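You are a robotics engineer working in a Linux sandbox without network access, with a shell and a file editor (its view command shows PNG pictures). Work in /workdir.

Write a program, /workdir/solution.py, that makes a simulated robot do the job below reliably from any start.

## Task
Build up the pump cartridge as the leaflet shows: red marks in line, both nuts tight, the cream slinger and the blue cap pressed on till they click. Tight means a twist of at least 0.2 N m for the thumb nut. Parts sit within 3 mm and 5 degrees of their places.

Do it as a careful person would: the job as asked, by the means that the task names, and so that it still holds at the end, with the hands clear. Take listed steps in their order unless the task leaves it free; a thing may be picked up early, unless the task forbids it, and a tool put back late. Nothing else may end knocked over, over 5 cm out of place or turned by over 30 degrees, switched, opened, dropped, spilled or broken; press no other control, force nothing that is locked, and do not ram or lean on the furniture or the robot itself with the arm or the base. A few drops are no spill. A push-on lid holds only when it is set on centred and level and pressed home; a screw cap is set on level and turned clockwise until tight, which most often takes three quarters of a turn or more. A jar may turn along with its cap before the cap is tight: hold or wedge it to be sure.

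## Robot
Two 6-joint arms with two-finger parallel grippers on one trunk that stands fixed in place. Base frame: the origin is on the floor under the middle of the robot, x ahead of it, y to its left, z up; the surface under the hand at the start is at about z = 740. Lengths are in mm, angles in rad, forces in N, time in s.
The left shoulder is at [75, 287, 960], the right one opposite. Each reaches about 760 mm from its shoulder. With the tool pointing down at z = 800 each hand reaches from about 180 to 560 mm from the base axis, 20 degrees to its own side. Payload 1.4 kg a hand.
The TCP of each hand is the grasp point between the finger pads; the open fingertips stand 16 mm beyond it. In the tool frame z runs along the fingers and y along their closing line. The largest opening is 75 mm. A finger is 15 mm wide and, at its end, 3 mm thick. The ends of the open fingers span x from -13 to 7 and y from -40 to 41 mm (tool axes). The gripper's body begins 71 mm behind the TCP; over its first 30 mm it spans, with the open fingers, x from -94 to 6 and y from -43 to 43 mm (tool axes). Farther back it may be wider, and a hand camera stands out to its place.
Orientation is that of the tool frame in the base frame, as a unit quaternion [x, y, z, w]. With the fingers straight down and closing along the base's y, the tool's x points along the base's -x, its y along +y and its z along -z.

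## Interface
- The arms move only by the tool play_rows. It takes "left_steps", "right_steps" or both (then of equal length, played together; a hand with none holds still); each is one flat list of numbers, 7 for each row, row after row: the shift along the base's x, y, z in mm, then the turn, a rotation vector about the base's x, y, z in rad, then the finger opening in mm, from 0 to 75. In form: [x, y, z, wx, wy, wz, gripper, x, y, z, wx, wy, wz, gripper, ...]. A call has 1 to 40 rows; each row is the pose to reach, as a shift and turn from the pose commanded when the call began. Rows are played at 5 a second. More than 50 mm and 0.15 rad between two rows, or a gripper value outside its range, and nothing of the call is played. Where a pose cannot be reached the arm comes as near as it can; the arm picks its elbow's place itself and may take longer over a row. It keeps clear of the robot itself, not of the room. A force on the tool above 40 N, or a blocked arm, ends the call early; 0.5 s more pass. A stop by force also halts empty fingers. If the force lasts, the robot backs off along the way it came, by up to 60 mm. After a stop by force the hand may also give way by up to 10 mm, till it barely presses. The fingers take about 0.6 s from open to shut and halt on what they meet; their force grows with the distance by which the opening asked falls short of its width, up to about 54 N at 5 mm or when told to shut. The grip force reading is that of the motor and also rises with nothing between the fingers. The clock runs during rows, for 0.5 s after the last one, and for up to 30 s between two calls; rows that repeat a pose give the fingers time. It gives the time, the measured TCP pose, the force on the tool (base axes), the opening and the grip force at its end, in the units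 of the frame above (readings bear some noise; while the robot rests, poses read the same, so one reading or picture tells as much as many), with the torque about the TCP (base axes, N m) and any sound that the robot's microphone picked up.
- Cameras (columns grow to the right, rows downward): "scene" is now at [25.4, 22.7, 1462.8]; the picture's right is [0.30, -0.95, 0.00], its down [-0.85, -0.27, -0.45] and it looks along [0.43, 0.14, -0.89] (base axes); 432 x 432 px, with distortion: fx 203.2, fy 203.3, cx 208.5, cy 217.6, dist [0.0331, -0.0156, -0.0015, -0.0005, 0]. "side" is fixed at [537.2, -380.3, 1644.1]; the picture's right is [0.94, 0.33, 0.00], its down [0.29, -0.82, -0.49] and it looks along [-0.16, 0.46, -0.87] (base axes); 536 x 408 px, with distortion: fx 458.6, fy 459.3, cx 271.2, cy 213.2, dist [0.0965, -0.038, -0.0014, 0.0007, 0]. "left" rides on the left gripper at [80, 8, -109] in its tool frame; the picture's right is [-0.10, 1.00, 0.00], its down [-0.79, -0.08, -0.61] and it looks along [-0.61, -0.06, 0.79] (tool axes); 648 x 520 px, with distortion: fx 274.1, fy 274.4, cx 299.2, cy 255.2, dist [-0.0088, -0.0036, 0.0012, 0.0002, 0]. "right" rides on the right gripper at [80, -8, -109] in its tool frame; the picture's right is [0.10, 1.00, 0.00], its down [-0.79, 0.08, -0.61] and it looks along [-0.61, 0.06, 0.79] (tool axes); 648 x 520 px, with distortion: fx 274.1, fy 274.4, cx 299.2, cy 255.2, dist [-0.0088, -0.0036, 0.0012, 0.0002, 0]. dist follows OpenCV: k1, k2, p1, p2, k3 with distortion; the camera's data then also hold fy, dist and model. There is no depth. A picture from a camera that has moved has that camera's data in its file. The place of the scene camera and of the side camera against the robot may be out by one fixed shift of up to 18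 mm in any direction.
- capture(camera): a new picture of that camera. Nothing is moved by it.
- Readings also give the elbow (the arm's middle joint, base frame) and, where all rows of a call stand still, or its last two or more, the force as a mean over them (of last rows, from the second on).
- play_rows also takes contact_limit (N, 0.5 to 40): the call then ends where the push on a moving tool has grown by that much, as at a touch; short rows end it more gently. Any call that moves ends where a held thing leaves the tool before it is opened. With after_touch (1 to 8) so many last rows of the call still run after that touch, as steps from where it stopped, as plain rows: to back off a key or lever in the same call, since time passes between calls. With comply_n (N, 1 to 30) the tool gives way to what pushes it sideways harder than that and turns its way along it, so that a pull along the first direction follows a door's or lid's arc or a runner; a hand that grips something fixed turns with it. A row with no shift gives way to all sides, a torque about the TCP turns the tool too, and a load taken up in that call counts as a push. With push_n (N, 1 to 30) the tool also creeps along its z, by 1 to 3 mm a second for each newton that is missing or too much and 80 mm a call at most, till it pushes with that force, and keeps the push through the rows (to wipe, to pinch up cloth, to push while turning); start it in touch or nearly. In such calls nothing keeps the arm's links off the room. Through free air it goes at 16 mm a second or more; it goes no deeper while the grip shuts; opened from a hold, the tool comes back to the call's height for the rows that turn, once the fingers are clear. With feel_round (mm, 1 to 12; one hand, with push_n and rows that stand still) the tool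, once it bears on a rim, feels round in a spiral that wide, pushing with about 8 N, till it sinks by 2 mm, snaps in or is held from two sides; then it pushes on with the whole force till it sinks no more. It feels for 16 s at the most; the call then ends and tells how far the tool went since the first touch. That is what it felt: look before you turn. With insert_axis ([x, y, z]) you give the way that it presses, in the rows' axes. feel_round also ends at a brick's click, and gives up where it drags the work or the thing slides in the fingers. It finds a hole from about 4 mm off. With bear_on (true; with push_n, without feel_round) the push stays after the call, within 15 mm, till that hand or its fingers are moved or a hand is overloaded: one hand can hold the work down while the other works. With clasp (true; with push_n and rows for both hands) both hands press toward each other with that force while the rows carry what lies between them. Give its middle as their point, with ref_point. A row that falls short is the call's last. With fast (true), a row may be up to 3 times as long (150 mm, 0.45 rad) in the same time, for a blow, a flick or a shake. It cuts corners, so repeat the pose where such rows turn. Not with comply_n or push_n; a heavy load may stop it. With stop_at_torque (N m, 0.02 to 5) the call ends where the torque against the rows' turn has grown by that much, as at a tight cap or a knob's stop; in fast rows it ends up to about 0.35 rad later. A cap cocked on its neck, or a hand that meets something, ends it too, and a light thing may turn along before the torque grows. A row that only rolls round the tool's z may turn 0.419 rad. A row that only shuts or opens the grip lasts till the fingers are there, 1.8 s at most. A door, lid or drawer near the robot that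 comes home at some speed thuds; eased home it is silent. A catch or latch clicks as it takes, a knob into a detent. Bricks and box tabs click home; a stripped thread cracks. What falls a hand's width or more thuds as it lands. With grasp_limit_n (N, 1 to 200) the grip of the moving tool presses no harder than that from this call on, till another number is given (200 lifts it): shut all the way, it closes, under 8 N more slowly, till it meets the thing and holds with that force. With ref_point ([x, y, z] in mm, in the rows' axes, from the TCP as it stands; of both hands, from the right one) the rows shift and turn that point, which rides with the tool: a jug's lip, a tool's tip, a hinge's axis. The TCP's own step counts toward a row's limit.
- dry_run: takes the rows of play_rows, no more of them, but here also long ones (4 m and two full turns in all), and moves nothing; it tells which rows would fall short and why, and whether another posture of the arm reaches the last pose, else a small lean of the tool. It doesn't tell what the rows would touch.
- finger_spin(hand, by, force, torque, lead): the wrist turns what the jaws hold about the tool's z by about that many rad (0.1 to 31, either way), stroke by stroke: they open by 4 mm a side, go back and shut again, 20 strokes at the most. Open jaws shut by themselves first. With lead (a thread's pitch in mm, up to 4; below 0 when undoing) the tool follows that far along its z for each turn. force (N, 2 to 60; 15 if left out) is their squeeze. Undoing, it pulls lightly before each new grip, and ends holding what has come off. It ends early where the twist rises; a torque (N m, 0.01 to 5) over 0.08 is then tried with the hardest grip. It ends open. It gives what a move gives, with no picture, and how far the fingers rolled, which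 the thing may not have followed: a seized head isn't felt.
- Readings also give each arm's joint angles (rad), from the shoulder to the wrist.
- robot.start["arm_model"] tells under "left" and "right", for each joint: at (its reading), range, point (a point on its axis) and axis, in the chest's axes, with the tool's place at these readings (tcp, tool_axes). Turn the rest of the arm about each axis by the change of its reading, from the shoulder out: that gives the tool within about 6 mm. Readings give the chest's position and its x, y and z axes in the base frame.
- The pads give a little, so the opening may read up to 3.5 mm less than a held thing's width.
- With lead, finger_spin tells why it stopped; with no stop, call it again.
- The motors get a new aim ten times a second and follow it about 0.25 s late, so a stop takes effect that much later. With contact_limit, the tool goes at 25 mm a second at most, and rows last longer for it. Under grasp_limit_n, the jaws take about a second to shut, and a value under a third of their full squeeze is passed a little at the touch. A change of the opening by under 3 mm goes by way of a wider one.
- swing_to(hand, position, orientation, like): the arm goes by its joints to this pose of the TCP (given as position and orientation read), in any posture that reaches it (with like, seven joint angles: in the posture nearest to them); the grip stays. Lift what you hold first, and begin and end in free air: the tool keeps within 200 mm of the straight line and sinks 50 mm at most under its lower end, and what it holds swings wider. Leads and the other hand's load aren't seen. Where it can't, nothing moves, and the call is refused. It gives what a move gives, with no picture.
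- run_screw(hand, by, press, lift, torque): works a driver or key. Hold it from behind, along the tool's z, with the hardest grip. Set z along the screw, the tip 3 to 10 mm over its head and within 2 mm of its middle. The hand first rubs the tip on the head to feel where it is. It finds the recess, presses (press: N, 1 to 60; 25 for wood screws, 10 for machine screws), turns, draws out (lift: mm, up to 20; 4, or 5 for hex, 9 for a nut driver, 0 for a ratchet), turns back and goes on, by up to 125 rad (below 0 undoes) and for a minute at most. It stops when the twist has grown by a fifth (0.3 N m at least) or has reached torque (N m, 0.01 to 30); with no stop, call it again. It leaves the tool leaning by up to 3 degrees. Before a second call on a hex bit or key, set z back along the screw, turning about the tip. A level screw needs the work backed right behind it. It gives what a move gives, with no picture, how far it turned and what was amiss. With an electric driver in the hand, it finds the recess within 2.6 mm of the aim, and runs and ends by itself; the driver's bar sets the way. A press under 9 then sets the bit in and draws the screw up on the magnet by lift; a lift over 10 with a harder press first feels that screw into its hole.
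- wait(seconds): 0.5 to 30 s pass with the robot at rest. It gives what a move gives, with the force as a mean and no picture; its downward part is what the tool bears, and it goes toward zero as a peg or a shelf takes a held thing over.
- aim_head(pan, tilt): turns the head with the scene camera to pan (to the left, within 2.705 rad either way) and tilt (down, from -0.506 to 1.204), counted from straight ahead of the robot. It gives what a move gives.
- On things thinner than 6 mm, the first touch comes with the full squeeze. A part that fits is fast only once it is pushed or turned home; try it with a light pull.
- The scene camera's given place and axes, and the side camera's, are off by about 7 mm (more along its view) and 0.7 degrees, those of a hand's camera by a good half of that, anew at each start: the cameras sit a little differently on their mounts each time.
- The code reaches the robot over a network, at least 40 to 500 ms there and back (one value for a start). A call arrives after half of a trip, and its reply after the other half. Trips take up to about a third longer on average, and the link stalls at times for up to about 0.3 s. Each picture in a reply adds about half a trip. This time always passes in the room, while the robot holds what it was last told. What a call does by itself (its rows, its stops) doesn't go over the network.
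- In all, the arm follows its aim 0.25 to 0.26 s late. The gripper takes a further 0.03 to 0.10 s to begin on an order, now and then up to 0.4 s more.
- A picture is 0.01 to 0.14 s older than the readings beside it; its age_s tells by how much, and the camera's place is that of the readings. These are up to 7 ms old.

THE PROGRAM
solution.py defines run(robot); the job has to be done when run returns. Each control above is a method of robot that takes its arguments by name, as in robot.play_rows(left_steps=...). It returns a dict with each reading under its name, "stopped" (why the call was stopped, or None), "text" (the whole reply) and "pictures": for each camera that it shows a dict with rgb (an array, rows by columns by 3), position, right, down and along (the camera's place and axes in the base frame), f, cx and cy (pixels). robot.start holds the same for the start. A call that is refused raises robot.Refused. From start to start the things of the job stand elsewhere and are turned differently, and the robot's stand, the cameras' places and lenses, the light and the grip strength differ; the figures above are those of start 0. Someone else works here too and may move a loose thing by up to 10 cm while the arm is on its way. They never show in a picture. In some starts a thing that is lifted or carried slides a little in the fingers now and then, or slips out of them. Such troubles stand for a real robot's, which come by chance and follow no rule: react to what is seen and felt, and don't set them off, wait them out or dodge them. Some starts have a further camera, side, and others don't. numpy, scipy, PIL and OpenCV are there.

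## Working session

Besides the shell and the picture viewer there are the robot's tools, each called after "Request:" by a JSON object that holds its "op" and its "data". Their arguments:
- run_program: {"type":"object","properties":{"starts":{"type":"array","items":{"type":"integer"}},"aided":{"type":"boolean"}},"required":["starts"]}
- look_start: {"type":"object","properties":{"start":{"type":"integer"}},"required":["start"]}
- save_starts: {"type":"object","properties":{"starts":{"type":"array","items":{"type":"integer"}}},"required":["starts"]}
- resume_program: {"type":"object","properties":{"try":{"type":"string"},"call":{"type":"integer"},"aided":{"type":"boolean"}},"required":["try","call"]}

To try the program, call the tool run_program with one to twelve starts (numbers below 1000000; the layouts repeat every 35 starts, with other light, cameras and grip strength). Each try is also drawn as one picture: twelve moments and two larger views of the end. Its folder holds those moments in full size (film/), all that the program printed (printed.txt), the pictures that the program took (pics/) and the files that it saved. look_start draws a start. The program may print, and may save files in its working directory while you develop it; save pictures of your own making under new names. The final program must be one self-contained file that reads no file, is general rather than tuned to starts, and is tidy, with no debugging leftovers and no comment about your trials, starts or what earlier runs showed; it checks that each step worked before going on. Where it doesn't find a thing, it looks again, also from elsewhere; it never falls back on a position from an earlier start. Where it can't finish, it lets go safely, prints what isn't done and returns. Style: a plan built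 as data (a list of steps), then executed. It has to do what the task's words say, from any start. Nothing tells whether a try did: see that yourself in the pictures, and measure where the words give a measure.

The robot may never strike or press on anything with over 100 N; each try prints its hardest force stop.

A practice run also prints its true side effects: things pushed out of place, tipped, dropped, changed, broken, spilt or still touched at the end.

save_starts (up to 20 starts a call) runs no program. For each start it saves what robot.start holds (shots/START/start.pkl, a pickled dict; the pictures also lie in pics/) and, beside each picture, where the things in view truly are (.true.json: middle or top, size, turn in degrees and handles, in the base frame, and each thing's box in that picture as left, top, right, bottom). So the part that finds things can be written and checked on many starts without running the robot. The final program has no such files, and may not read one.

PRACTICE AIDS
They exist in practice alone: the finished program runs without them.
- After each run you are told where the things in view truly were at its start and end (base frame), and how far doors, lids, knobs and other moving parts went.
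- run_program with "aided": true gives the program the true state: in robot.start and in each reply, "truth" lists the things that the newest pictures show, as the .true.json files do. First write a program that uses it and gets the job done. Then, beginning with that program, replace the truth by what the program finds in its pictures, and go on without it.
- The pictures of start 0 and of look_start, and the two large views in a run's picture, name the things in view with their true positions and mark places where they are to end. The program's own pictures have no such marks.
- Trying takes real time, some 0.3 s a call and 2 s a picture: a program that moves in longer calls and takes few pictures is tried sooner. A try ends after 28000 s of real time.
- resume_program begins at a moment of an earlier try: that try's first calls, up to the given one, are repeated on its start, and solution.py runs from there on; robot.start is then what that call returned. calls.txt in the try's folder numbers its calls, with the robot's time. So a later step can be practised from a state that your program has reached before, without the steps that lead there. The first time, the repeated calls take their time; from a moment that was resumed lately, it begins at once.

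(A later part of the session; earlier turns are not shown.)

```bash
cd /workdir; cat src/a_geometry.py src/b_robot.py src/c_parts.py
```

```text
from contextlib import suppress
from dataclasses import dataclass, field
from functools import cached_property, lru_cache
from itertools import combinations, islice, pairwise, product

import cv2
import numpy as np
from scipy.optimize import least_squares
from scipy.sparse.csgraph import dijkstra
from scipy.spatial.distance import cdist
from scipy.spatial.transform import Rotation

# ---------------------------------------------------------------- geometry

DEG = np.pi / 180
X, Y, Z = np.eye(3)
norm = np.linalg.norm


def rot(vector):
    return Rotation.from_rotvec(vector).as_matrix()


def rotvec(R):
    return Rotation.from_matrix(R).as_rotvec()


def pose(p=(0, 0, 0), R=np.eye(3)):
    """A 4 x 4 pose, or a stack of them."""
    T = np.zeros(np.broadcast_shapes(np.shape(p)[:-1], np.shape(R)[:-2]) + (4, 4))
    T[..., :3, :3], T[..., :3, 3], T[..., 3, 3] = R, p, 1
    return T


def turn(axis, angle):
    """The turn by an angle (or by each of many) about a unit axis."""
    K, angle = skew(axis), np.asarray(angle)[..., None, None]
    return pose(R=np.eye(3) + np.sin(angle) * K + (1 - np.cos(angle)) * (K @ K))


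def flat(x, y, z, yaw=0.0):
    return pose((x, y, z)) @ turn(Z, yaw)


def inv(T):
    R = np.swapaxes(T[..., :3, :3], -1, -2)
    return pose(-(R @ T[..., :3, 3:])[..., 0], R)


def apply(T, points):
    shift = T[:3, 3] if T.ndim == 2 else T[..., None, :3, 3]
    return np.asarray(points) @ np.swapaxes(T[..., :3, :3], -1, -2) + shift


def twist(d):
    """The small motion with shift d[:3] and turn d[3:]."""
    return pose(d[:3], rot(d[3:]))


def untwist(T):
    return np.r_[T[:3, 3], rotvec(T[:3, :3])]


def skew(v):
    return np.array([[0, -v[2], v[1]], [v[2], 0, -v[0]], [-v[1], v[0], 0]])


def adjoint(T):
    """Carries a small motion from the frame T into the frame that T is given in."""
    A = np.zeros((6, 6))
    A[:3, :3] = A[3:, 3:] = T[:3, :3]
    A[:3, 3:] = skew(T[:3, 3]) @ T[:3, :3]
    return A


def between(A, B, shares):
    """Poses on the straight way from A to B."""
    d = np.outer(shares, untwist(inv(A) @ B))
    return A @ pose(d[:, :3], rot(d[:, 3:]))


def shifted(T, shift):
    return pose(shift) @ T


def raised(T, height):
    return shifted(T, np.multiply.outer(height, Z))


def yaw_of(T):
    return np.arctan2(T[1, 0] - T[0, 1], T[0, 0] + T[1, 1])


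def tilt_of(T):
    return np.arccos(np.clip(T[..., 2, 2], -1, 1))


def wrap(angle, period=2 * np.pi):
    return (angle + period / 2) % period - period / 2


def unit(v):
    return v / np.maximum(norm(v, axis=-1, keepdims=True), 1e-9)


def circle(diameter, x=0.0, y=0.0):
    a = np.linspace(0, 2 * np.pi, 32 if diameter > 15 else 20, endpoint=False)
    return np.c_[x + diameter / 2 * np.cos(a), y + diameter / 2 * np.sin(a)]


def oblong(length, width, radius=0.0, x=0.0, y=0.0):
    arc = np.linspace(0, np.pi / 2, 10) if radius else [0]
    return np.array([[x + sx * (length / 2 - radius) + radius * np.cos(a + k * np.pi / 2),
                      y + sy * (width / 2 - radius) + radius * np.sin(a + k * np.pi / 2)]
                     for k, (sx, sy) in enumerate([(1, 1), (-1, 1), (-1, -1), (1, -1)]) for a in arc])


def angles(count):
    return np.arange(count) * 2 * np.pi / count


def ring(centre, diameter):
    return centre + turn(Z, angles(8))[:, :3, 0] * diameter / 2


def scatter(shift, angle, axes=np.eye(4)):
    """The covariance of a pose that is off by about so many mm and degrees along and about the given axes."""
    spread = adjoint(axes) * np.r_[np.ones(3) * shift, np.ones(3) * angle * DEG]
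    return spread @ spread.T


def rim(outline, z, step):
    """Points along a closed outline, each with the piece of the outline it stands for and the side it is on."""
    sides = np.roll(outline, -1, 0) - outline
    ends = np.r_[0, np.cumsum(norm(sides, axis=1))]
    count = max(int(ends[-1] / step), 16)
    s = (np.arange(count) + 0.5) * ends[-1] / count
    side = np.searchsorted(ends, s) - 1
    way = unit(sides)[side]
    xy = outline[side] + way * (s - ends[side])[:, None]
    return np.c_[xy, np.full(count, z), way * ends[-1] / count, np.zeros(count)], side


FOOT, TOP, SIDE, HOLE = range(4)


class Solid:
    """A convex outline drawn up from z0 to z1, where it may have become another one (top).

    Bores (diameter, x, y) go right through; pits and sockets are outlines sunk into its top and its foot.
    Its edges may appear up to about `soft` mm from where they are drawn.
    """

    def __init__(self, outline, z0, z1, top=None, bores=(), pits=(), sockets=(), soft=0.15):
        top = outline if top is None else top
        self.z0, self.z1, self.bores, self.soft = z0, z1, bores, soft
        self.low, self.high = (np.c_[xy, np.full(len(xy), z)] for xy, z in ((outline, z0), (top, z1)))
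        self.corners = np.r_[self.low, self.high]
        self.centre = (self.corners.min(0) + self.corners.max(0)) / 2
        self.radius = norm(self.corners - self.centre, axis=1).max()
        self.step = 0.7 + self.radius / 30
        normals = unit(np.cross(np.roll(self.low, -1, 0) - self.low, self.high - self.low))
        self.planes = np.r_[normals, [-Z, Z]]
        self.limits = np.r_[(normals * self.low).sum(1), -z0, z1]
        self._list_edges((outline, top), (sockets, pits))

    def _list_edges(self, outlines, hollows):
        """Each edge point goes with the two faces that meet there."""
        n, edges, faces = len(self.low), [], []

        def add(points, kind, one, other):
            edges.append(np.c_[points, np.full(len(points), kind)])
            faces.append(np.c_[np.broadcast_to(one, len(points)), np.broadcast_to(other, len(points))])

        for kind, z in ((FOOT, self.z0), (TOP, self.z1)):
            way = np.repeat([1, 1 if kind == TOP else -1], 3)
            points, side = rim(outlines[kind], z, self.step)
            add(points * way, kind, n + kind, side)
            for hole in [circle(*bore) for bore in self.bores] + list(hollows[kind]):
                add(rim(hole, z, self.step)[0] * way, HOLE, n + kind, n + kind)
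        count = int(np.ceil((self.z1 - self.z0) / self.step))
        for k, (low, high) in enumerate(zip(self.low, self.high)):
            piece = (high - low) / count
            add(np.c_[low + np.outer(np.arange(count) + 0.5, piece), np.tile(piece, (count, 1))], SIDE, k, (k - 1) % n)
        self.all_edges, self.faces = np.vstack(edges), np.vstack(faces).T
        bend = (self.planes[self.faces[0]] * self.planes[self.faces[1]]).sum(1)
        self.sharp = (bend < 0.8) | (self.all_edges[:, 6] == HOLE)

    def edges(self, eye):
        """The edges that face the eye, as rows of point, piece and kind."""
        one, other = (self.planes @ eye > self.limits)[self.faces]
        keep = (one != other) | (one & self.sharp)
        edges = self.all_edges[keep]
        edges[(edges[:, 6] == SIDE) & ~one[keep], 3:6] *= -1
        return edges

    def hides(self, points, eye, grow):
        """Which of the points have this solid, grown by so much, between them and the eye."""
        rays = points - eye
        rate = rays @ self.planes.T
        t = (self.limits + grow - self.planes @ eye) / np.where(rate == 0, 1e-9, rate)
        enter = np.where(rate < 0, t, 0).max(1)
        leave = np.where(rate >= 0, t, 1).min(1, initial=1)
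        hidden = enter < leave
        for diameter, x, y in self.bores:
            ends = eye[:2] - (x, y) + np.stack([enter, leave])[..., None] * rays[:, :2]
            hidden &= norm(ends, axis=2).max(0) > diameter / 2 - grow
        return hidden

    def distance(self, points):
        """How far points lie outside the solid (below zero: inside)."""
        out = points @ self.planes.T - self.limits
        side, end = out[:, :-2].max(1), out[:, -2:].max(1)
        for diameter, x, y in self.bores:
            side = np.maximum(side, diameter / 2 - np.hypot(points[:, 0] - x, points[:, 1] - y))
        return np.where((side > 0) & (end > 0), np.hypot(side, end), np.maximum(side, end))


class Shape:
    """Several solids in one frame."""

    def __init__(self, *solids):
        self.solids = solids
        self.corners = np.vstack([solid.corners for solid in solids])
        self.centre = (self.corners.min(0) + self.corners.max(0)) / 2
        self.radius = norm(self.corners - self.centre, axis=1).max()
        self.soft = np.outer([solid.soft for solid in solids], [3.0, 1, 1, 1]).ravel()

    @cached_property
    def cloud(self):
        """Points along all edges, a few mm apart."""
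        points = np.vstack([self.corners, *[solid.all_edges[:, :3] for solid in self.solids]])
        return points[np.unique(np.round(points / (1 + self.radius / 30)), axis=0, return_index=True)[1]]

    @cached_property
    def skin(self):
        """Points all over the surface, and the way that it faces at each."""
        step = 0.8 + self.radius / 35
        grid = np.meshgrid(*map(np.arange, self.corners.min(0) - step / 2, self.corners.max(0) + step, [step] * 3))
        points = np.reshape(grid, (3, -1)).T
        points = points[np.abs(self.distance(points, 5) - step / 2) < step / 2]
        distance = self.distance(points, 5)[:, None]
        normals = unit(self.distance(points[:, None] + 0.01 * np.eye(3), 5) - distance)
        return points - distance * normals, normals

    @cached_property
    def hull(self):
        """One plain solid round the whole."""
        if len(self.corners) == 8:
            return self.solids[0]
        size = np.ptp(self.corners, axis=0)
        return Solid(oblong(*size[:2], 0, *self.centre[:2]), *(self.centre[2] + size[2] * np.array([-0.5, 0.5])))

    def edges(self, eye):
        """The edges seen from the eye, as rows of point, piece and group (four kinds a solid)."""
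        edges = np.vstack([solid.edges(eye) + np.r_[np.zeros(6), 4 * k] for k, solid in enumerate(self.solids)])
        if len(self.solids) > 1:
            edges = edges[~self.hides(edges[:, :3], eye, -0.05)]
        return edges

    def hides(self, points, eye, grow):
        return np.any([solid.hides(points, eye, grow) for solid in self.solids], axis=0)

    def distance(self, points, most):
        """How far each point is from the shape, counted up to `most`."""
        found = np.full(points.shape[:-1], float(most))
        for solid in self.solids:
            near = np.all(np.abs(points - solid.centre) < np.ptp(solid.corners, axis=0) / 2 + most, axis=-1)
            if near.any():
                found[near] = np.minimum(found[near], solid.distance(points[near]))
        return found


# ---------------------------------------------------------------- the robot's build

TABLE = 740.0
CLEAR_HEIGHT = TABLE + 135
TIP = 16.0
PAD = np.array([0.8, 0, TIP - 4])
DOWN = turn(Y, np.pi)
WIDEST = 75.0
CAMERA = np.array([80.0, 7.8, -109.0])
CAMERA_BOX = [(70, -118), (91, -102), (107, -122), (86, -138)]
MID_POSTURE = np.array([0.4, 0.5, 1.5, 0.9, 1.57, 0.0])

# Cuts through a finger: z, its back and front along x, its inside and outside along y from the half opening.
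FINGER = [(TIP, -5.4, 7, -0.1, 2.85), (-10.8, -28.5, 7, 0.6, 7.65), (-35, -50.2, 7, 2.25, 17.5), (-54, -90, 7, 4, 25),
          (-66, -94, 7, 4, 25)]
GRIPPER_BODY = [Solid(oblong(102, 86, x=-43), -101, -64), Solid(circle(62, x=-44), -190, -101)]
BASE_PLATE = Shape(Solid(oblong(336, 886), 790, 860))
WALL = Shape(Solid(oblong(2400, 400, y=-200), 700, 1700))


def finger(side, opening):
    """The solids of one finger, from its tip up."""
    cuts = [(z, oblong(front - back, outside - inside, 0, (front + back) / 2, side * (opening + inside + outside) / 2))
            for z, back, front, inside, outside in FINGER]
    return [Solid(low, z0, z1, top=high, soft=0.05) for (z1, high), (z0, low) in zip(cuts, cuts[1:])]


@lru_cache(64)
def gripper(opening):
    return Shape(*finger(1, opening), *finger(-1, opening), *GRIPPER_BODY)


class Fingertips(Shape):
    """The fingers' ends as the hand's own camera sees them: dark shapes with nothing but an outline."""

    def __init__(self, opening):
        super().__init__(*finger(1, opening)[:2], *finger(-1, opening)[:2])
        for solid in self.solids:
            solid.sharp[:] = False

    def edges(self, eye):
        edges = super().edges(eye)
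        return edges[(edges[:, 6] % 4 == SIDE) | (edges[:, 2] == TIP)]


class Chain:
    """The joints of one arm as it is built. Every method takes one posture or pose, or a stack of them."""

    RANGE = np.array([[-2.583, 3.019], [-1.536, 2.059], [0.035, 3.054], [-1.536, 1.536], [0.035, 3.107],
                      [-2.059, 2.059]])

    def __init__(self, side):
        self.side = side
        self.points = np.array([[x, side * 300, z] for x, z in
                                ((60, 919), (80, 960), (80, 1224), (20, 1469), (20, 1543), (20, 1543))], float)
        self.axes = np.array([-side * Z, Y, Y, Y, -side * X, Y])
        self.tool = pose((64, side * 133.7, 1543)) @ turn(X, side * np.pi / 2)
        along = unit(np.array([-0.6094, -side * 0.0597, 0.7906]))
        right = unit(np.cross(along, Z))
        self.mount = pose(CAMERA * (1, side, 1), np.c_[right, np.cross(along, right), along])

    def frames(self, q):
        """The tool's pose, and a point on each joint's axis with that axis."""
        T, points, axes = pose(np.zeros(np.shape(q)[:-1] + (3,))), [], []
        for k, (point, axis) in enumerate(zip(self.points, self.axes)):
            points.append(T[..., :3, :3] @ point + T[..., :3, 3])
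            axes.append(T[..., :3, :3] @ axis)
            joint = turn(axis, q[..., k])
            joint[..., :3, 3] = point - joint[..., :3, :3] @ point
            T = T @ joint
        return T @ self.tool, np.stack(points, -2), np.stack(axes, -2)

    def forward(self, q):
        return self.frames(q)[0]

    def inverse(self, T):
        """The posture for a pose of the tool; not a number where the arm is too short."""
        s, x, z = self.side, T[..., :3, 0], T[..., :3, 2]
        wrist = T[..., :3, 3] - 166.3 * z - 44 * x - (60, s * 300, 960)
        out = unit(wrist * (1, 1, 0))
        across = np.cross(Z, out)
        pitch = np.arctan2((z * out).sum(-1), z[..., 2]) % (2 * np.pi)
        u, v = (wrist * out).sum(-1) - 20 - 74 * np.sin(pitch), wrist[..., 2] - 74 * np.cos(pitch)
        upper, fore = 264, np.hypot(60, 245)
        cos = (u * u + v * v - upper ** 2 - fore ** 2) / (2 * upper * fore)
        bend = np.arccos(np.where(np.abs(cos) < 0.99, cos, np.nan))
        shoulder = np.arctan2(u, v) - np.arctan2(fore * np.sin(bend), upper + fore * cos)
        elbow = bend + np.arctan2(60, 245)
        level = out * np.cos(pitch)[..., None] - Z * np.sin(pitch)[..., None]
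        return np.stack([-s * np.arctan2(out[..., 1], out[..., 0]), shoulder, elbow, pitch - shoulder - elbow,
                         np.arccos(np.clip(-s * (z * across).sum(-1), -1, 1)),
                         np.arctan2(-s * (np.cross(level, x) * z).sum(-1), (level * x).sum(-1))], -1)

    def room(self, q):
        """How far a posture is from the nearest end of a joint's travel, or from a straight elbow or wrist."""
        ends = np.minimum(q - self.RANGE[:, 0], self.RANGE[:, 1] - q).min(-1)
        return np.nan_to_num(np.minimum.reduce([ends, q[..., 2] - 0.38, 1.35 - np.abs(q[..., 4] - np.pi / 2)]), nan=-1)

    def jacobian(self, q):
        """How the tool shifts and turns, in the base's axes, with each joint."""
        T, points, axes = self.frames(q)
        return np.swapaxes(np.concatenate([np.cross(axes, T[..., None, :3, 3] - points), axes], -1), -1, -2)

    def weight(self, q, held=None):
        """The torque (N m) that the arm's own weight and that of a held thing put on each joint."""
        T, points, axes = self.frames(q)
        p = np.moveaxis(points, -2, 0)
        masses = [(1, 1.47, (p[1] + p[2]) / 2), (2, 0.98, (p[2] + p[3]) / 2), (3, 0.47, 0.2 * p[3] + 0.8 * p[4]),
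                  (5, 1.1, p[4] + T[..., :3, :3] @ (6, 0, 67))]
        if held:
            masses.append((5, held.kind.mass, T[..., :3, :] @ held.local @ (*held.shape.centre, 1)))
        lever = sum(mass * (centre[..., None, :] - points) * (np.arange(6) <= joint)[:, None]
                    for joint, mass, centre in masses)
        return (lever[..., 0] * axes[..., 1] - lever[..., 1] * axes[..., 0]) * 9.81e-3


# ---------------------------------------------------------------- the parts

# Colours, as middle and spread of (log red/green, log green/blue, log brightness) against the wood round about.
WOOD = (0, 0, 0), (0.1, 0.12, 0.5)
STEEL = (-0.18, -0.33, 0), (0.07, 0.09, 2)
WHITE = (-0.18, -0.3, 0), (0.12, 0.15, 5)
NAVY = (-0.37, -0.5, -0.2), (0.08, 0.09, 0.8)
BLACK = (-0.12, -0.25, -1.3), (0.09, 0.15, 0.5)
BROWN = (0.3, 0.12, -0.9), (0.1, 0.17, 0.6)
BRASS = (0.07, 0.6, 0), (0.13, 0.22, 1.2)
CREAM = (-0.15, -0.15, 0.5), (0.05, 0.07, 0.35)
BLUE = (-0.55, -0.82, -0.2), (0.17, 0.17, 1)
RED = (0.65, 0, -0.4), (0.15, 0.12, 0.8)


@dataclass(eq=False)
class Kind:
    """A sort of thing. Its frame lies in the middle of its foot; red marks face -y."""

    name: str
    colour: tuple
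    shape: Shape
    alike: int = 1  # how many turns about z look the same (ROUND: all)
    reversible: bool = False
    mass: float = 0.0
    pinches: list = field(default_factory=list)

    @cached_property
    def size(self):
        return np.ptp(self.shape.corners, axis=0)

    @cached_property
    def end_for_end(self):
        return pose(self.shape.centre) @ turn(Y, np.pi) @ pose(-self.shape.centre)

    @cached_property
    def symmetries(self):
        turns = turn(Z, angles(self.alike))
        return np.concatenate([turns, turns @ self.end_for_end]) if self.reversible else turns


def pinch(across, width, z, x=0.0, y=0.0, cost=0.0):
    """A way to grip: the closing direction, the width there, the point between the pads, and how poor a way it is."""
    return across, width, np.array([x, y, z], float), cost


ROUND = 24
STUDS = (40.8, -40.8)
PIN_HOLES = [(27.7, 17.1), (-27.7, 17.1)]
SLOT = oblong(9.4, 15.4)
PORT = 21.5
TRAY_SLOT = (96, -68, 0)


def plate(name, height, mass, *bores, alike=1):
    shape = Shape(Solid(oblong(104, 60, 21), 0, height, bores=[*bores, *[(7.8, x, 0) for x in STUDS]], soft=0.1))
    pinches = [pinch(Y, 60, z, x, cost=abs(x) / 15 + max(z / height - 0.55, 0)) for x in (0, 24, -24) for z in (5.5, 8.5)]
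    if bores[0][0] > 40:
        pinches += [pinch(X, 31.5, height - 5, x, cost=2) for x in (36.2, -36.2)]
    return Kind(name, STEEL, shape, alike, mass=mass, pinches=pinches)


def vane(name, colour, height):
    pinches = [pinch(Y, 4, height - 1.5, x, cost=abs(x) / 15) for x in (0, 1.5, -1.5, 3.2, -3.2, 5, -5)]
    pinches += [pinch(X, 13, height - 1.5, cost=0.5)]
    return Kind(name, colour, Shape(Solid(oblong(13, 4), 0, height)), 2, True, 0.002, pinches)


def rotor_body(z0, z1, sockets=()):
    """A disc with two slots along x: two halves and the web between them."""
    arc = np.linspace(0, 1, 17) * (np.pi - 0.25) + 0.125
    half = 21 * np.c_[np.cos(arc), np.sin(arc)]
    return Solid(half, z0, z1), Solid(-half, z0, z1), Solid(oblong(15.2, 5.6), z0 - 0.1, z1 + 0.1, sockets=sockets)


def body_pinches(*heights):
    return [pinch(rot(a * DEG * Z) @ Y, 42, z, cost=0.7) for a in (-60, -30, 0, 30, 60) for z in heights]


STAND = Kind("stand", NAVY, Shape(
    Solid(oblong(150, 110), 2.3, 13.7, soft=0.4),
    Solid(oblong(104, 60, 21), 13.7, 34, pits=[SLOT, *[circle(7.1, *hole) for hole in PIN_HOLES]]),
    *[Solid(circle(5.7, x), 34, 108.5, soft=0.3) for x in STUDS]),
    pinches=[pinch(Y, 60, 23, x, cost=abs(x) / 60) for x in (0, 24, -24)]
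    + [pinch(rot(a * Z) @ X, 6, 47, x, cost=1) for x in STUDS for a in angles(16)[:8]])
STAND_SWEEP = Shape(Solid(oblong(190, 150), 0, 60))
LEAFLET = Kind("leaflet", WHITE, Shape(Solid(oblong(170, 420), 0, 262, top=oblong(4, 420, x=68), soft=2)))
PLATE_TRAY = Kind("plate tray", WOOD, Shape(Solid(oblong(280, 260), 0, 15, soft=0.5,
                                                  pits=[oblong(15.4, 9.4, 0, *TRAY_SLOT[:2])])))
PARTS_TRAY = Kind("parts tray", WOOD, Shape(Solid(oblong(280, 240), 0, 15, soft=0.5, pits=[
    oblong(5.4, 14.7, 0, -105, -25), oblong(5.4, 14.7, 0, -105, -80),
    circle(18.6, 30, 70), circle(7, 100, 75), circle(7, 100, 5)])))

THICK_RING = plate("thick stator ring", 22, 0.66, (48, 0, 2), *[(7.6, *hole) for hole in PIN_HOLES])
MIDDLE_PLATE = plate("middle plate", 10, 0.41, (19.3, 0, 0), alike=2)
THIN_RING = plate("thin stator ring", 16, 0.48, (48, 0, 2))
COVER = plate("end cover", 12, 0.18, (18.5, 0, 0), (7, 0, PORT), (7, 0, -PORT))
TALL_ROTOR = Kind(
    "tall rotor", STEEL,
    Shape(*rotor_body(10.5, 32), Solid(oblong(8, 13.6), 32, 52, soft=0.3), Solid(oblong(8, 13.6), 0, 10.5, soft=0.3)),
    alike=2, mass=0.22, pinches=[pinch(X, 8, 42), pinch(Y, 14, 42), *body_pinches(18, 26)])
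SHORT_ROTOR = Kind(
    "short rotor", STEEL, Shape(*rotor_body(0, 15.5, [SLOT]), Solid(circle(12), 15.5, 44, soft=0.3)),
    alike=2, mass=0.15, pinches=[*[pinch(rot(a * Z) @ X, 12, 31) for a in angles(12)[:6]], *body_pinches(8)])
LONG_VANE = vane("long vane", BLACK, 21)
SHORT_VANE = vane("short vane", BROWN, 15)
PIN = Kind("dowel pin", STEEL, Shape(Solid(circle(4.2), 0, 1.3, top=circle(5.9)), Solid(circle(5.9), 1.3, 24.7),
                                     Solid(circle(5.9), 24.7, 26, top=circle(4.2))),
           ROUND, True, 0.005, [pinch(Y, 6, 20), pinch(Y, 6, 22.5, cost=0.3)])
WASHER = Kind("washer", STEEL, Shape(Solid(circle(18), 0, 4, bores=[(7.6, 0, 0)])), ROUND, True, 0.005,
              [pinch(Y, 18, 2), pinch(Y, 18, 4.3, cost=0.5), pinch(Z, 4, 2, 8, cost=1)])
NUT = Kind("thumb nut", BRASS, Shape(Solid(circle(14.6), 0, 6.6, bores=[(7, 0, 0)], soft=0.3),
                                     Solid(circle(25.2), 6.6, 17.7, bores=[(7, 0, 0)], soft=0.3)),
           ROUND, mass=0.06, pinches=[pinch(Y, 24.5, 11), pinch(Y, 24.5, 14, cost=0.4), pinch(Y, 15, 0.5, cost=0.8),
                                      pinch(Y, 15, -2, cost=1), pinch(Y, 15, -3.5, cost=1.3),
                                      pinch(Z, 18, 9, 5, cost=1), pinch(Y, 24.5, 17.5, cost=1.5)])
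BUSH = Kind("bearing bush", BRASS, Shape(Solid(circle(17), 0, 9, bores=[(13.4, 0, 0)]),
                                         Solid(circle(23.4), 9, 16.7, bores=[(13.4, 0, 0)], soft=0.25)),
            ROUND, mass=0.03, pinches=[pinch(Y, 24, 14.5), pinch(Y, 24, 16, cost=0.3), pinch(Y, 17, 3, cost=0.8)])
SLINGER = Kind("slinger", CREAM, Shape(Solid(circle(23.6), 0, 11.8, sockets=[circle(13)], soft=0.25)),
               ROUND, mass=0.005, pinches=[pinch(Y, 24, 7), pinch(Y, 24, 9, cost=0.3), pinch(Y, 24, 3, cost=0.3),
                                            pinch(Y, 24, 12.5, cost=1.5)])
CAP = Kind("blue cap", BLUE, Shape(Solid(circle(6), 0, 8.8), Solid(circle(13.8), 8.8, 24.6, soft=0.25)),
           ROUND, mass=0.003, pinches=[pinch(Y, 14, 19), pinch(Y, 14, 22.5, cost=0.3), pinch(Y, 6, 3, cost=0.6)])
VALVE = Kind("red valve", RED, Shape(Solid(circle(6), 0, 8.6), Solid(circle(13.6), 8.6, 18, soft=0.25),
                                     Solid(circle(13.6), 18, 19.5, top=circle(10.6), soft=0.25)),
             ROUND, mass=0.003, pinches=[pinch(Y, 14, 14), pinch(Y, 14, 16.5, cost=0.3), pinch(Y, 6, 2, cost=0.6),
                                          pinch(Y, 14, 19, cost=1.5)])

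FIXTURES = [STAND, LEAFLET, PARTS_TRAY, PLATE_TRAY]
PLATES = [THICK_RING, MIDDLE_PLATE, THIN_RING, COVER]
MARKED = [THICK_RING, THIN_RING, COVER]
ROTORS = [TALL_ROTOR, SHORT_ROTOR]

# The holders that the parts tray has for some of the parts, in the tray's frame.
NESTS = {LONG_VANE: [flat(-105, y, 9, np.pi / 2) for y in (85, 30)],
         PIN: [flat(-40, y, 6) for y in (85, 30)],
         WASHER: [flat(-40, y, 22) for y in (-25, -80)]}
```

```bash
cd /workdir; cat src/d_vision.py src/e_world.py
```

```text
# ---------------------------------------------------------------- fitting shapes to pictures

LINEAR_LIGHT = ((np.arange(256) / 128) ** 2.2).astype(np.float32)


def sample(image, pixels, interpolation=cv2.INTER_LINEAR):
    return cv2.remap(image, pixels.astype(np.float32), None, interpolation, borderMode=cv2.BORDER_REPLICATE)


class Picture:
    """A picture of a hand's camera. Its pose T and the grippers in it are filled in by the world model."""

    def __init__(self, data):
        self.rgb = np.ascontiguousarray(data["rgb"], np.uint8)
        self.size = np.array(self.rgb.shape[1::-1])
        self.focal = np.array([data["f"], data.get("fy", data["f"])])
        self.middle = np.array([data["cx"], data["cy"]])
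        self.distortion = data.get("dist", np.zeros(5))
        self.T, self.grippers, self.arm, self.postures = pose(), [], None, []

    def project(self, points):
        """The pixels of points given in the camera's frame."""
        k1, k2, p1, p2, _ = self.distortion
        x, y = np.moveaxis(np.clip(points[..., :2] / np.maximum(points[..., 2:], 1), -2, 2), -1, 0)
        r2 = x * x + y * y
        scale = 1 + k1 * r2 + k2 * r2 * r2 + 2 * p1 * y + 2 * p2 * x
        return np.stack([x * scale + p2 * r2, y * scale + p1 * r2], -1) * self.focal + self.middle

    def ray(self, pixel):
        """The direction, in the camera's frame, of what a pixel shows."""
        ray = Z.copy()
        for _ in range(3):
            ray[:2] += (pixel - self.project(ray)) / self.focal
        return unit(ray)

    def pixels(self, points):
        return self.project(apply(inv(self.T), points))

    def shows(self, pixels, border=3):
        return np.all((pixels > border) & (pixels < self.size - 1 - border), axis=-1)

    def distance(self, point):
        return norm(self.T[:3, 3] - point)

    def cover(self, bodies, corner=(0, 0), size=None):
        """A mask of the pixels that the bodies (pairs of shape and pose) take up."""
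        mask = np.zeros((self.size if size is None else size)[::-1], np.uint8)
        for shape, T in bodies:
            for solid in shape.solids:
                outline = np.round((self.pixels(apply(T, solid.corners)) - corner) * 8).astype(np.int32)
                cv2.fillConvexPoly(mask, cv2.convexHull(outline), 1, shift=3)
        return mask


class View:
    """The piece of a picture round one place, with the bodies that may stand in the way of it."""

    def __init__(self, picture, centre, radius, bodies=()):
        self.picture, self.camera, self.eye = picture, inv(picture.T), picture.T[:3, 3]
        ball = picture.pixels(centre + 1.1 * radius * unit(np.array(list(product((-1, 0, 1), repeat=3)))))
        self.corner = np.clip(ball.min(0) - 6, 0, picture.size - 12).astype(int)
        self.size = np.clip(ball.max(0) + 6, self.corner + 12, picture.size).astype(int) - self.corner
        self.window = np.s_[self.corner[1]:self.corner[1] + self.size[1], self.corner[0]:self.corner[0] + self.size[0]]
        self.light = cv2.GaussianBlur(LINEAR_LIGHT[picture.rgb[self.window]], (0, 0), 0.6)
        self.grain = {}
        self.screens = []
        way, depth = unit(centre - self.eye), picture.distance(centre)
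        for shape, T, grow in [(*body, 1.0) for body in picture.grippers] + [(*body, -0.2) for body in bodies]:
            for solid in shape.solids:
                offset = apply(T, solid.centre) - self.eye
                if norm(np.cross(offset, way)) < solid.radius + radius and offset @ way < depth + solid.radius + radius:
                    self.screens.append((solid, inv(T), grow))

    def direction(self, blur):
        """For each pixel, how clearly an edge runs through it and which way (as a doubled angle)."""
        if blur not in self.grain:
            image = cv2.GaussianBlur(self.picture.rgb[self.window].astype(np.float32), (0, 0), blur)
            gradient = (cv2.Sobel(image, -1, 1, 0) + 1j * cv2.Sobel(image, -1, 0, 1)) / 8
            self.grain[blur] = (gradient ** 2).sum(2) / ((np.abs(gradient) ** 2).sum(2) + 16 / blur)
        return self.grain[blur]

    def outline(self, shape, T):
        """The shape's visible edge points: pixel, normal, length in pixels, group, and motion with the pose."""
        C = self.camera @ T
        edges = shape.edges(inv(C)[:3, 3])
        edges = edges[self.picture.shows(self.picture.project(apply(C, edges[:, :3])))]
        for solid, frame, grow in self.screens:
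            edges = edges[~solid.hides(apply(frame @ T, edges[:, :3]), apply(frame, self.eye), grow)]
        points = apply(C, edges[:, :3])
        pixels = self.picture.project(points)
        piece = self.picture.project(points + edges[:, 3:6] @ C[:3, :3].T) - pixels
        normal = unit(np.c_[-piece[:, 1], piece[:, 0]])
        slope = np.c_[normal * self.picture.focal, -(normal * (pixels - self.picture.middle)).sum(1)]
        slope = slope / np.maximum(points[:, 2:], 1) @ C[:3, :3]
        return (pixels - self.corner, normal, norm(piece, axis=1), edges[:, 6].astype(int),
                np.c_[slope, np.cross(edges[:, :3], slope)])

    def slide(self, shape, T, reach):
        """The shift in pixels (up to reach) at which the outline lies best on edges, and the length that does."""
        pixels, normal, length, _, _ = self.outline(shape, T)
        if len(pixels) == 0:
            return np.zeros(2), 0.0, 0.0
        stride, skip = 1 + int(reach / 12), 1 + len(pixels) // 150
        steps = np.arange(-int(reach / stride), int(reach / stride) + 1) * stride
        shifts = np.array([shift for shift in product(steps, steps) if np.hypot(*shift) <= reach + 0.5])
        at = np.clip(np.round(pixels[::skip]).astype(int) + shifts[:, None], 0, self.size - 1)
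        wanted = (length * (normal @ (1, -1j)) ** 2)[::skip] * skip
        agreed = (self.direction(0.6 + 0.5 * stride)[at[..., 1], at[..., 0]] * wanted).real.sum(1)
        return shifts[agreed.argmax()], agreed.max(), length.sum()

    def steps(self, pixels, normal, reach):
        """Where the picture changes most steeply along each normal, and how clearly that is an edge (0 to 1)."""
        s = np.arange(-reach - 1, reach + 1.01, 0.5)
        line = pixels[:, None] + normal[:, None] * s[:, None]
        aside = 0.6 * np.c_[normal[:, 1], -normal[:, 0]][:, None]
        one, other = (sample(self.light, line + sign * aside, cv2.INTER_CUBIC) for sign in (1, -1))
        profile = (one + other) / 2
        slope = norm(profile[:, 2:] - profile[:, :-2], axis=2)
        before, here, after = slope[:, :-2], slope[:, 1:-1], slope[:, 2:]
        peak = (here >= before) & (here > after)
        place = s[2:-2] + 0.25 * peak * (before - after) / np.minimum(before - 2 * here + after, -1e-9)
        across = np.maximum(here ** 2 - ((one - other)[:, 2:-2] ** 2).sum(2), 0)
        across *= peak * 58 ** 2 / np.maximum(profile[:, 2:-2].mean(2), 0.01) ** 1.1
        return place, across / (across + 50) * (across > 5)


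@dataclass
class Fit:
    T: np.ndarray
    information: np.ndarray
    matched: float
    seen: float
    holes: float = 0.0  # above zero as far as the holes are there, below zero as far as they are missing

    @property
    def quality(self):
        return self.matched / max(self.seen, 1)


def align(shape, start, prior, views, reach, play=0.1, T=None):
    """Fit a shape's edges to the views, from about `reach` pixels off. Each view may be out by `play` pixels."""
    T = start if T is None else T
    first = 6 + 2 * len(views)
    stiffness = np.diag(np.r_[np.zeros(6), np.full(2 * len(views), play ** -2), shape.soft ** -2])
    stiffness[:6, :6] = np.linalg.inv(prior)
    d = np.zeros(len(stiffness))
    if play > 1:
        d[6:first] = np.concatenate([view.slide(shape, T, 3 * play)[0] for view in views])
    for reach in [r for r in (12, 8, 5, 3) if r < 1.5 * reach] + [2, 2]:
        rows = []
        for k, view in enumerate(views):
            pixels, normal, length, group, motion = view.outline(shape, T)
            if len(pixels):
                J, own = np.zeros((len(pixels), len(d))), slice(6 + 2 * k, 8 + 2 * k)
                J[:, :6], J[:, own] = motion, normal
                J[np.arange(len(J)), first + group] = norm(motion[:, :3], axis=1)
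                place, strength = view.steps(pixels + d[own], normal, reach)
                rows.append((J, length, place + (normal @ d[own])[:, None], strength, group % 4 == HOLE))
        if not rows:
            return Fit(start, np.zeros((6, 6)), 0, 0)
        J, length, place, strength, hole = map(np.concatenate, zip(*rows))
        d[:6] = 0
        pull = stiffness[:, :6] @ untwist(inv(start) @ T)
        for width in reach * np.array([0.6, 0.4, 0.3]):
            trust = strength / (1 + ((place - (J @ d)[:, None]) / width) ** 2) ** 2
            best = np.arange(len(J)), trust.argmax(1)
            weight = trust[best] * np.minimum(length / 3, 1) / (0.7 * width) ** 2
            H = J.T @ (J * weight[:, None])
            d = np.linalg.solve(H + stiffness, J.T @ (weight * place[best]) - pull)
        T = T @ twist(d[:6])
    information = H[:6, :6] - H[:6, 6:] @ np.linalg.solve((H + stiffness)[6:, 6:], H[6:, :6])
    return Fit(T, information, trust[best] @ length, length.sum(), (trust[best] - 0.35) @ (length * hole))


def nudged(shape, T, prior, views, shifts):
    """The likeliest change of the pose that shifts the shape's middle by so many pixels in each view."""
    steps = np.r_[np.zeros((1, 3)), np.eye(3), np.cross(np.eye(3), shape.centre)] * 0.01
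    points = apply(T, shape.centre + steps)
    J = np.vstack([(pixels[1:] - pixels[0]).T * 100 for pixels in (view.picture.pixels(points) for view in views)])
    return T @ twist(prior @ J.T @ np.linalg.solve(J @ prior @ J.T + np.eye(len(J)) / 2, np.concatenate(shifts)))


# ---------------------------------------------------------------- what is known of the arms and the things

class Frame:
    """Something with a pose in a parent's frame, whose six unknowns the world model keeps track of."""

    def __init__(self, world, T, covariance, parent=None):
        self.world, self.local, self.parent = world, T, parent
        self.columns = world.enrol(self, covariance)

    @property
    def T(self):
        return self.local if self.parent is None else self.parent.T @ self.local

    def motion(self):
        """How the pose moves, in its own axes, with each unknown of the world model."""
        if self.parent is None:
            J = np.zeros((6, len(self.world.P)))
        else:
            J = adjoint(inv(self.local)) @ self.parent.motion()
        J[:, self.columns] += np.eye(6)
        return J

    def correct(self, d):
        self.local = self.local @ twist(d)

    def loosen(self, covariance):
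        self.world.P[self.columns, self.columns] += covariance

    def reset(self, local, covariance, parent=None):
        self.local, self.parent = local, parent
        self.world.P[self.columns] = self.world.P[:, self.columns] = 0
        self.loosen(covariance)

    def reframe(self, change):
        """Lay the frame's axes differently, with no change in what is known."""
        A, P = adjoint(inv(change)), self.world.P
        P[self.columns] = A @ P[self.columns]
        P[:, self.columns] = P[:, self.columns] @ A.T
        self.local = self.local @ change

    def attach(self, parent):
        """From now on ride with another parent (None: the room)."""
        local, J, P = self.T, self.motion(), self.world.P
        if parent is not None:
            local = inv(parent.T) @ local
            J = J - adjoint(inv(local)) @ parent.motion()
        P[self.columns] = J @ P
        P[:, self.columns] = P @ J.T
        self.local, self.parent = local, parent


class Thing(Frame):
    def __init__(self, world, kind, T, covariance):
        super().__init__(world, T, covariance)
        self.kind, self.shape, self.fitted = kind, kind.shape, False
        self.proof = 0.0  # how much the pictures so far speak for its lying this way round

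    @property
    def centre(self):
        return apply(self.T, self.shape.centre)

    @property
    def body(self):
        return self.shape, self.T

    @property
    def in_hand(self):
        return isinstance(self.parent, Arm)


class Arm:
    """Where an arm's tool truly is, from its readings and the errors of its joints as far as they are learnt."""

    BASE, OFFSET, GAIN, FLEX, SLACK = (slice(k, k + 6) for k in range(0, 30, 6))
    WRIST = slice(9, 12)
    UNITS = np.r_[np.ones(3), np.full(9, DEG), np.repeat([0.01, 0.001, DEG], 6)]
    USUAL = UNITS * np.ravel([(0, 0, 0, 0, -0.9, 0), (0, 0.8, 0, 0.5, 0, 0), (0, -0.5, 0.25, 0.45, -0.4, 0),
                              (0, 1.5, 0, 10, 6.8, 1), (0, 0, 0, 0, 0, 0)])
    SPREAD = UNITS * np.ravel([(3, 3, 2.5, 0.3, 0.4, 0.3), (0.5, 0.6, 0.6, 3.2, 2.3, 2.6), (0.4, 0.4, 0.6, 0.4, 0.3, 0.2),
                               (1.2, 1, 1.2, 2, 2, 2), (0.12, 0.12, 0.12, 0.2, 0.2, 0.3)])

    def __init__(self, world, name):
        self.world, self.name = world, name
        self.chain = Chain(1 if name == "left" else -1)
        self.usual_weight = self.chain.weight(MID_POSTURE)
        self.q, self.opening, self.held = MID_POSTURE, WIDEST, None
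        self.force, self.torque = np.zeros(3), np.zeros(3)
        self.errors = self.columns = self.camera = None

    def enrol(self):
        """Begin with the usual errors. The wrist's offsets turn the tool but hardly shift it when it points down."""
        side, spread = self.chain.side, np.diag(self.SPREAD)
        spread[:3, self.WRIST] = [(229, -22, 0), (0, -103 * side, 43 * side), (-38, -15, -7)] * self.SPREAD[self.WRIST]
        self.errors, self.columns = self.USUAL.copy(), self.world.enrol(self, spread @ spread.T)
        self.camera = Frame(self.world, self.chain.mount, scatter((2.7, 2.7, 4.7), 0.3), self)

    @property
    def base(self):
        return pose(self.chain.points[0]) @ twist(self.errors[self.BASE]) @ pose(-self.chain.points[0])

    @property
    def T(self):
        return self.forward(self.q)

    @property
    def body(self):
        return gripper(round(self.opening, 1)), self.T

    def weight(self, q):
        return self.chain.weight(q, self.held) - self.usual_weight

    def error(self, q):
        e = self.errors
        return e[self.OFFSET] + e[self.GAIN] * (q - MID_POSTURE) + e[self.FLEX] * self.weight(q) + e[self.SLACK]

    def forward(self, q):
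        return self.base @ self.chain.forward(q + self.error(q))

    def inverse(self, T):
        q = true = self.chain.inverse(inv(self.base) @ T)
        for _ in range(3):
            q = true - self.error(q)
        return q

    def true_posture(self, q):
        """The posture in which an arm with no errors would have its tool where this one has it at q."""
        return self.chain.inverse(self.forward(q))

    def room(self, q):
        return np.minimum(self.chain.room(q), self.chain.room(self.true_posture(q)))

    def motion(self):
        T, base = self.T, self.base
        joints = np.kron(np.eye(2), T[:3, :3].T @ base[:3, :3]) @ self.chain.jacobian(self.q + self.error(self.q))
        J = np.zeros((6, len(self.world.P)))
        J[:, self.columns] = np.hstack([adjoint(inv(T) @ base @ pose(self.chain.points[0])), joints,
                                        joints * (self.q - MID_POSTURE), joints * self.weight(self.q), joints])
        return J

    def correct(self, d):
        self.errors += d

    def slacken(self, keep):
        """Forget all but a share of what is known of the joints' play."""
        P, slack = self.world.P, np.r_[self.columns][self.SLACK]
        self.errors[self.SLACK] *= keep
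        P[slack] *= keep
        P[:, slack] *= keep
        P[slack, slack] += (1 - keep ** 2) * self.SPREAD[self.SLACK] ** 2

    def moved(self, q, opening):
        if norm(q - self.q) > 0.0015:
            self.slacken(0.9 * np.exp(-norm(q - self.q) / 0.5))
        self.q, self.opening = q, opening


class World:
    """A Kalman filter over the errors of both arms and the poses of all things found."""

    def __init__(self, robot):
        self.arms = self.left, self.right = Hand(self, "left"), Hand(self, "right")
        self.robot, self.wall, self.bench, self.lost, self.misses, self.clicks = robot, flat(0, -425, 0), None, [], [], 0
        self.start_afresh()

    def start_afresh(self):
        self.P, self.owners, self.things = np.zeros((0, 0)), [], []
        for arm in self.arms:
            arm.enrol()

    def enrol(self, owner, covariance):
        columns = slice(len(self.P), len(self.P) + len(covariance))
        self.P = np.pad(self.P, (0, len(covariance)))
        self.P[columns, columns] = covariance
        self.owners.append(owner)
        return columns

    def add(self, kind, T, covariance):
        self.things.append(Thing(self, kind, T, covariance))
        return self.things[-1]

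    def lose(self, thing):
        """Note that a thing has to be looked for again."""
        self.lost.append((thing.kind, thing.centre))
        if thing.kind is not STAND:
            self.things.remove(thing)

    def listen(self, reply):
        """Count the parts that are heard to snap in, less those that pop out again."""
        for line in reply["text"].splitlines():
            if line.startswith("heard"):
                self.clicks = max(self.clicks + line.count("snap") - line.count("pop"), 0)

    @property
    def stand(self):
        return self.things[0]

    @property
    def holder(self):
        """The arm that holds something, if any."""
        return next((arm for arm in self.arms if arm.held), None)

    def all(self, kind):
        return [thing for thing in self.things if thing.kind is kind]

    def other(self, arm):
        return self.right if arm is self.left else self.left

    def bodies(self, *without):
        return [thing.body for thing in self.things if thing not in without]

    def obstacles(self, *without):
        """The room, and all things that no hand holds."""
        return self.bodies(self.left.held, self.right.held, *without) + [(WALL, self.wall), (BASE_PLATE, pose())]

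    def learn(self, J, pull, gain):
        spread = self.P @ J.T
        self.P -= spread @ gain @ spread.T
        self.P = (self.P + self.P.T) / 2
        for owner in self.owners:
            owner.correct(spread[owner.columns] @ pull)

    def measure(self, J, surprise, noise):
        """Take in that the quantities which move as J says are larger than thought by `surprise`."""
        gain = np.linalg.inv(J @ self.P @ J.T + np.diag(np.square(noise)))
        self.learn(J, gain @ surprise, gain)

    def rest(self, thing, height):
        """Take in that a thing stands level with its foot at this height."""
        T = thing.T
        J = np.kron(np.eye(2), T[:3, :3]) @ thing.motion()
        lean = np.cross(T[:3, 2] * np.sign(T[2, 2]), Z)
        self.measure(J[2:5], np.r_[height - T[2, 3], lean[:2]], (0.15, 0.001, 0.001))

    def place(self, picture, arm):
        picture.T, picture.grippers = arm.camera.T, [arm.body, self.other(arm).body]

    def sight(self, picture, arm, frame, shape, least=0.45):
        """Find a shape where the picture should show it and, if it is there, learn from that."""
        self.place(picture, arm)
        T = frame.T
        J = frame.motion() - adjoint(inv(T) @ picture.T) @ arm.camera.motion()
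        prior = J @ self.P @ J.T + scatter(0.08, 0.08)
        doubt = np.sqrt(np.trace(prior[:3, :3]) + shape.radius ** 2 * np.trace(prior[3:, 3:]))
        view = View(picture, apply(T, shape.centre), shape.radius + 2 * doubt, self.bodies(frame))
        view.screens = [screen for screen in view.screens if not np.allclose(screen[1], inv(T))]
        motion = view.outline(shape, T)[4]
        if len(motion) < 8:
            return Fit(T, np.zeros((6, 6)), 0, 0)
        reach = 2.5 * np.sqrt(np.percentile(((motion @ prior) * motion).sum(1), 80))
        guesses = [T]
        if reach > 3:
            turns = (0,) if reach < 15 else (0, -4, 4, -8, 8)
            guesses += [nudged(shape, turned, prior, [view], [view.slide(shape, turned, min(reach, 70))[0]])
                        for turned in T @ turn(Z, np.array(turns) * DEG)]
        fit = max((align(shape, T, prior, [view], min(reach, 3 + reach / 5), T=guess) for guess in guesses),
                  key=lambda fit: fit.matched)
        d = untwist(inv(T) @ fit.T)
        pull = np.linalg.solve(prior, d)
        if d @ pull > 40:
            fit.matched = 0
        if fit.quality >= least:
            self.learn(J, pull, np.linalg.solve(np.eye(6) + fit.information @ prior, fit.information))
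            self.place(picture, arm)
        return fit
```

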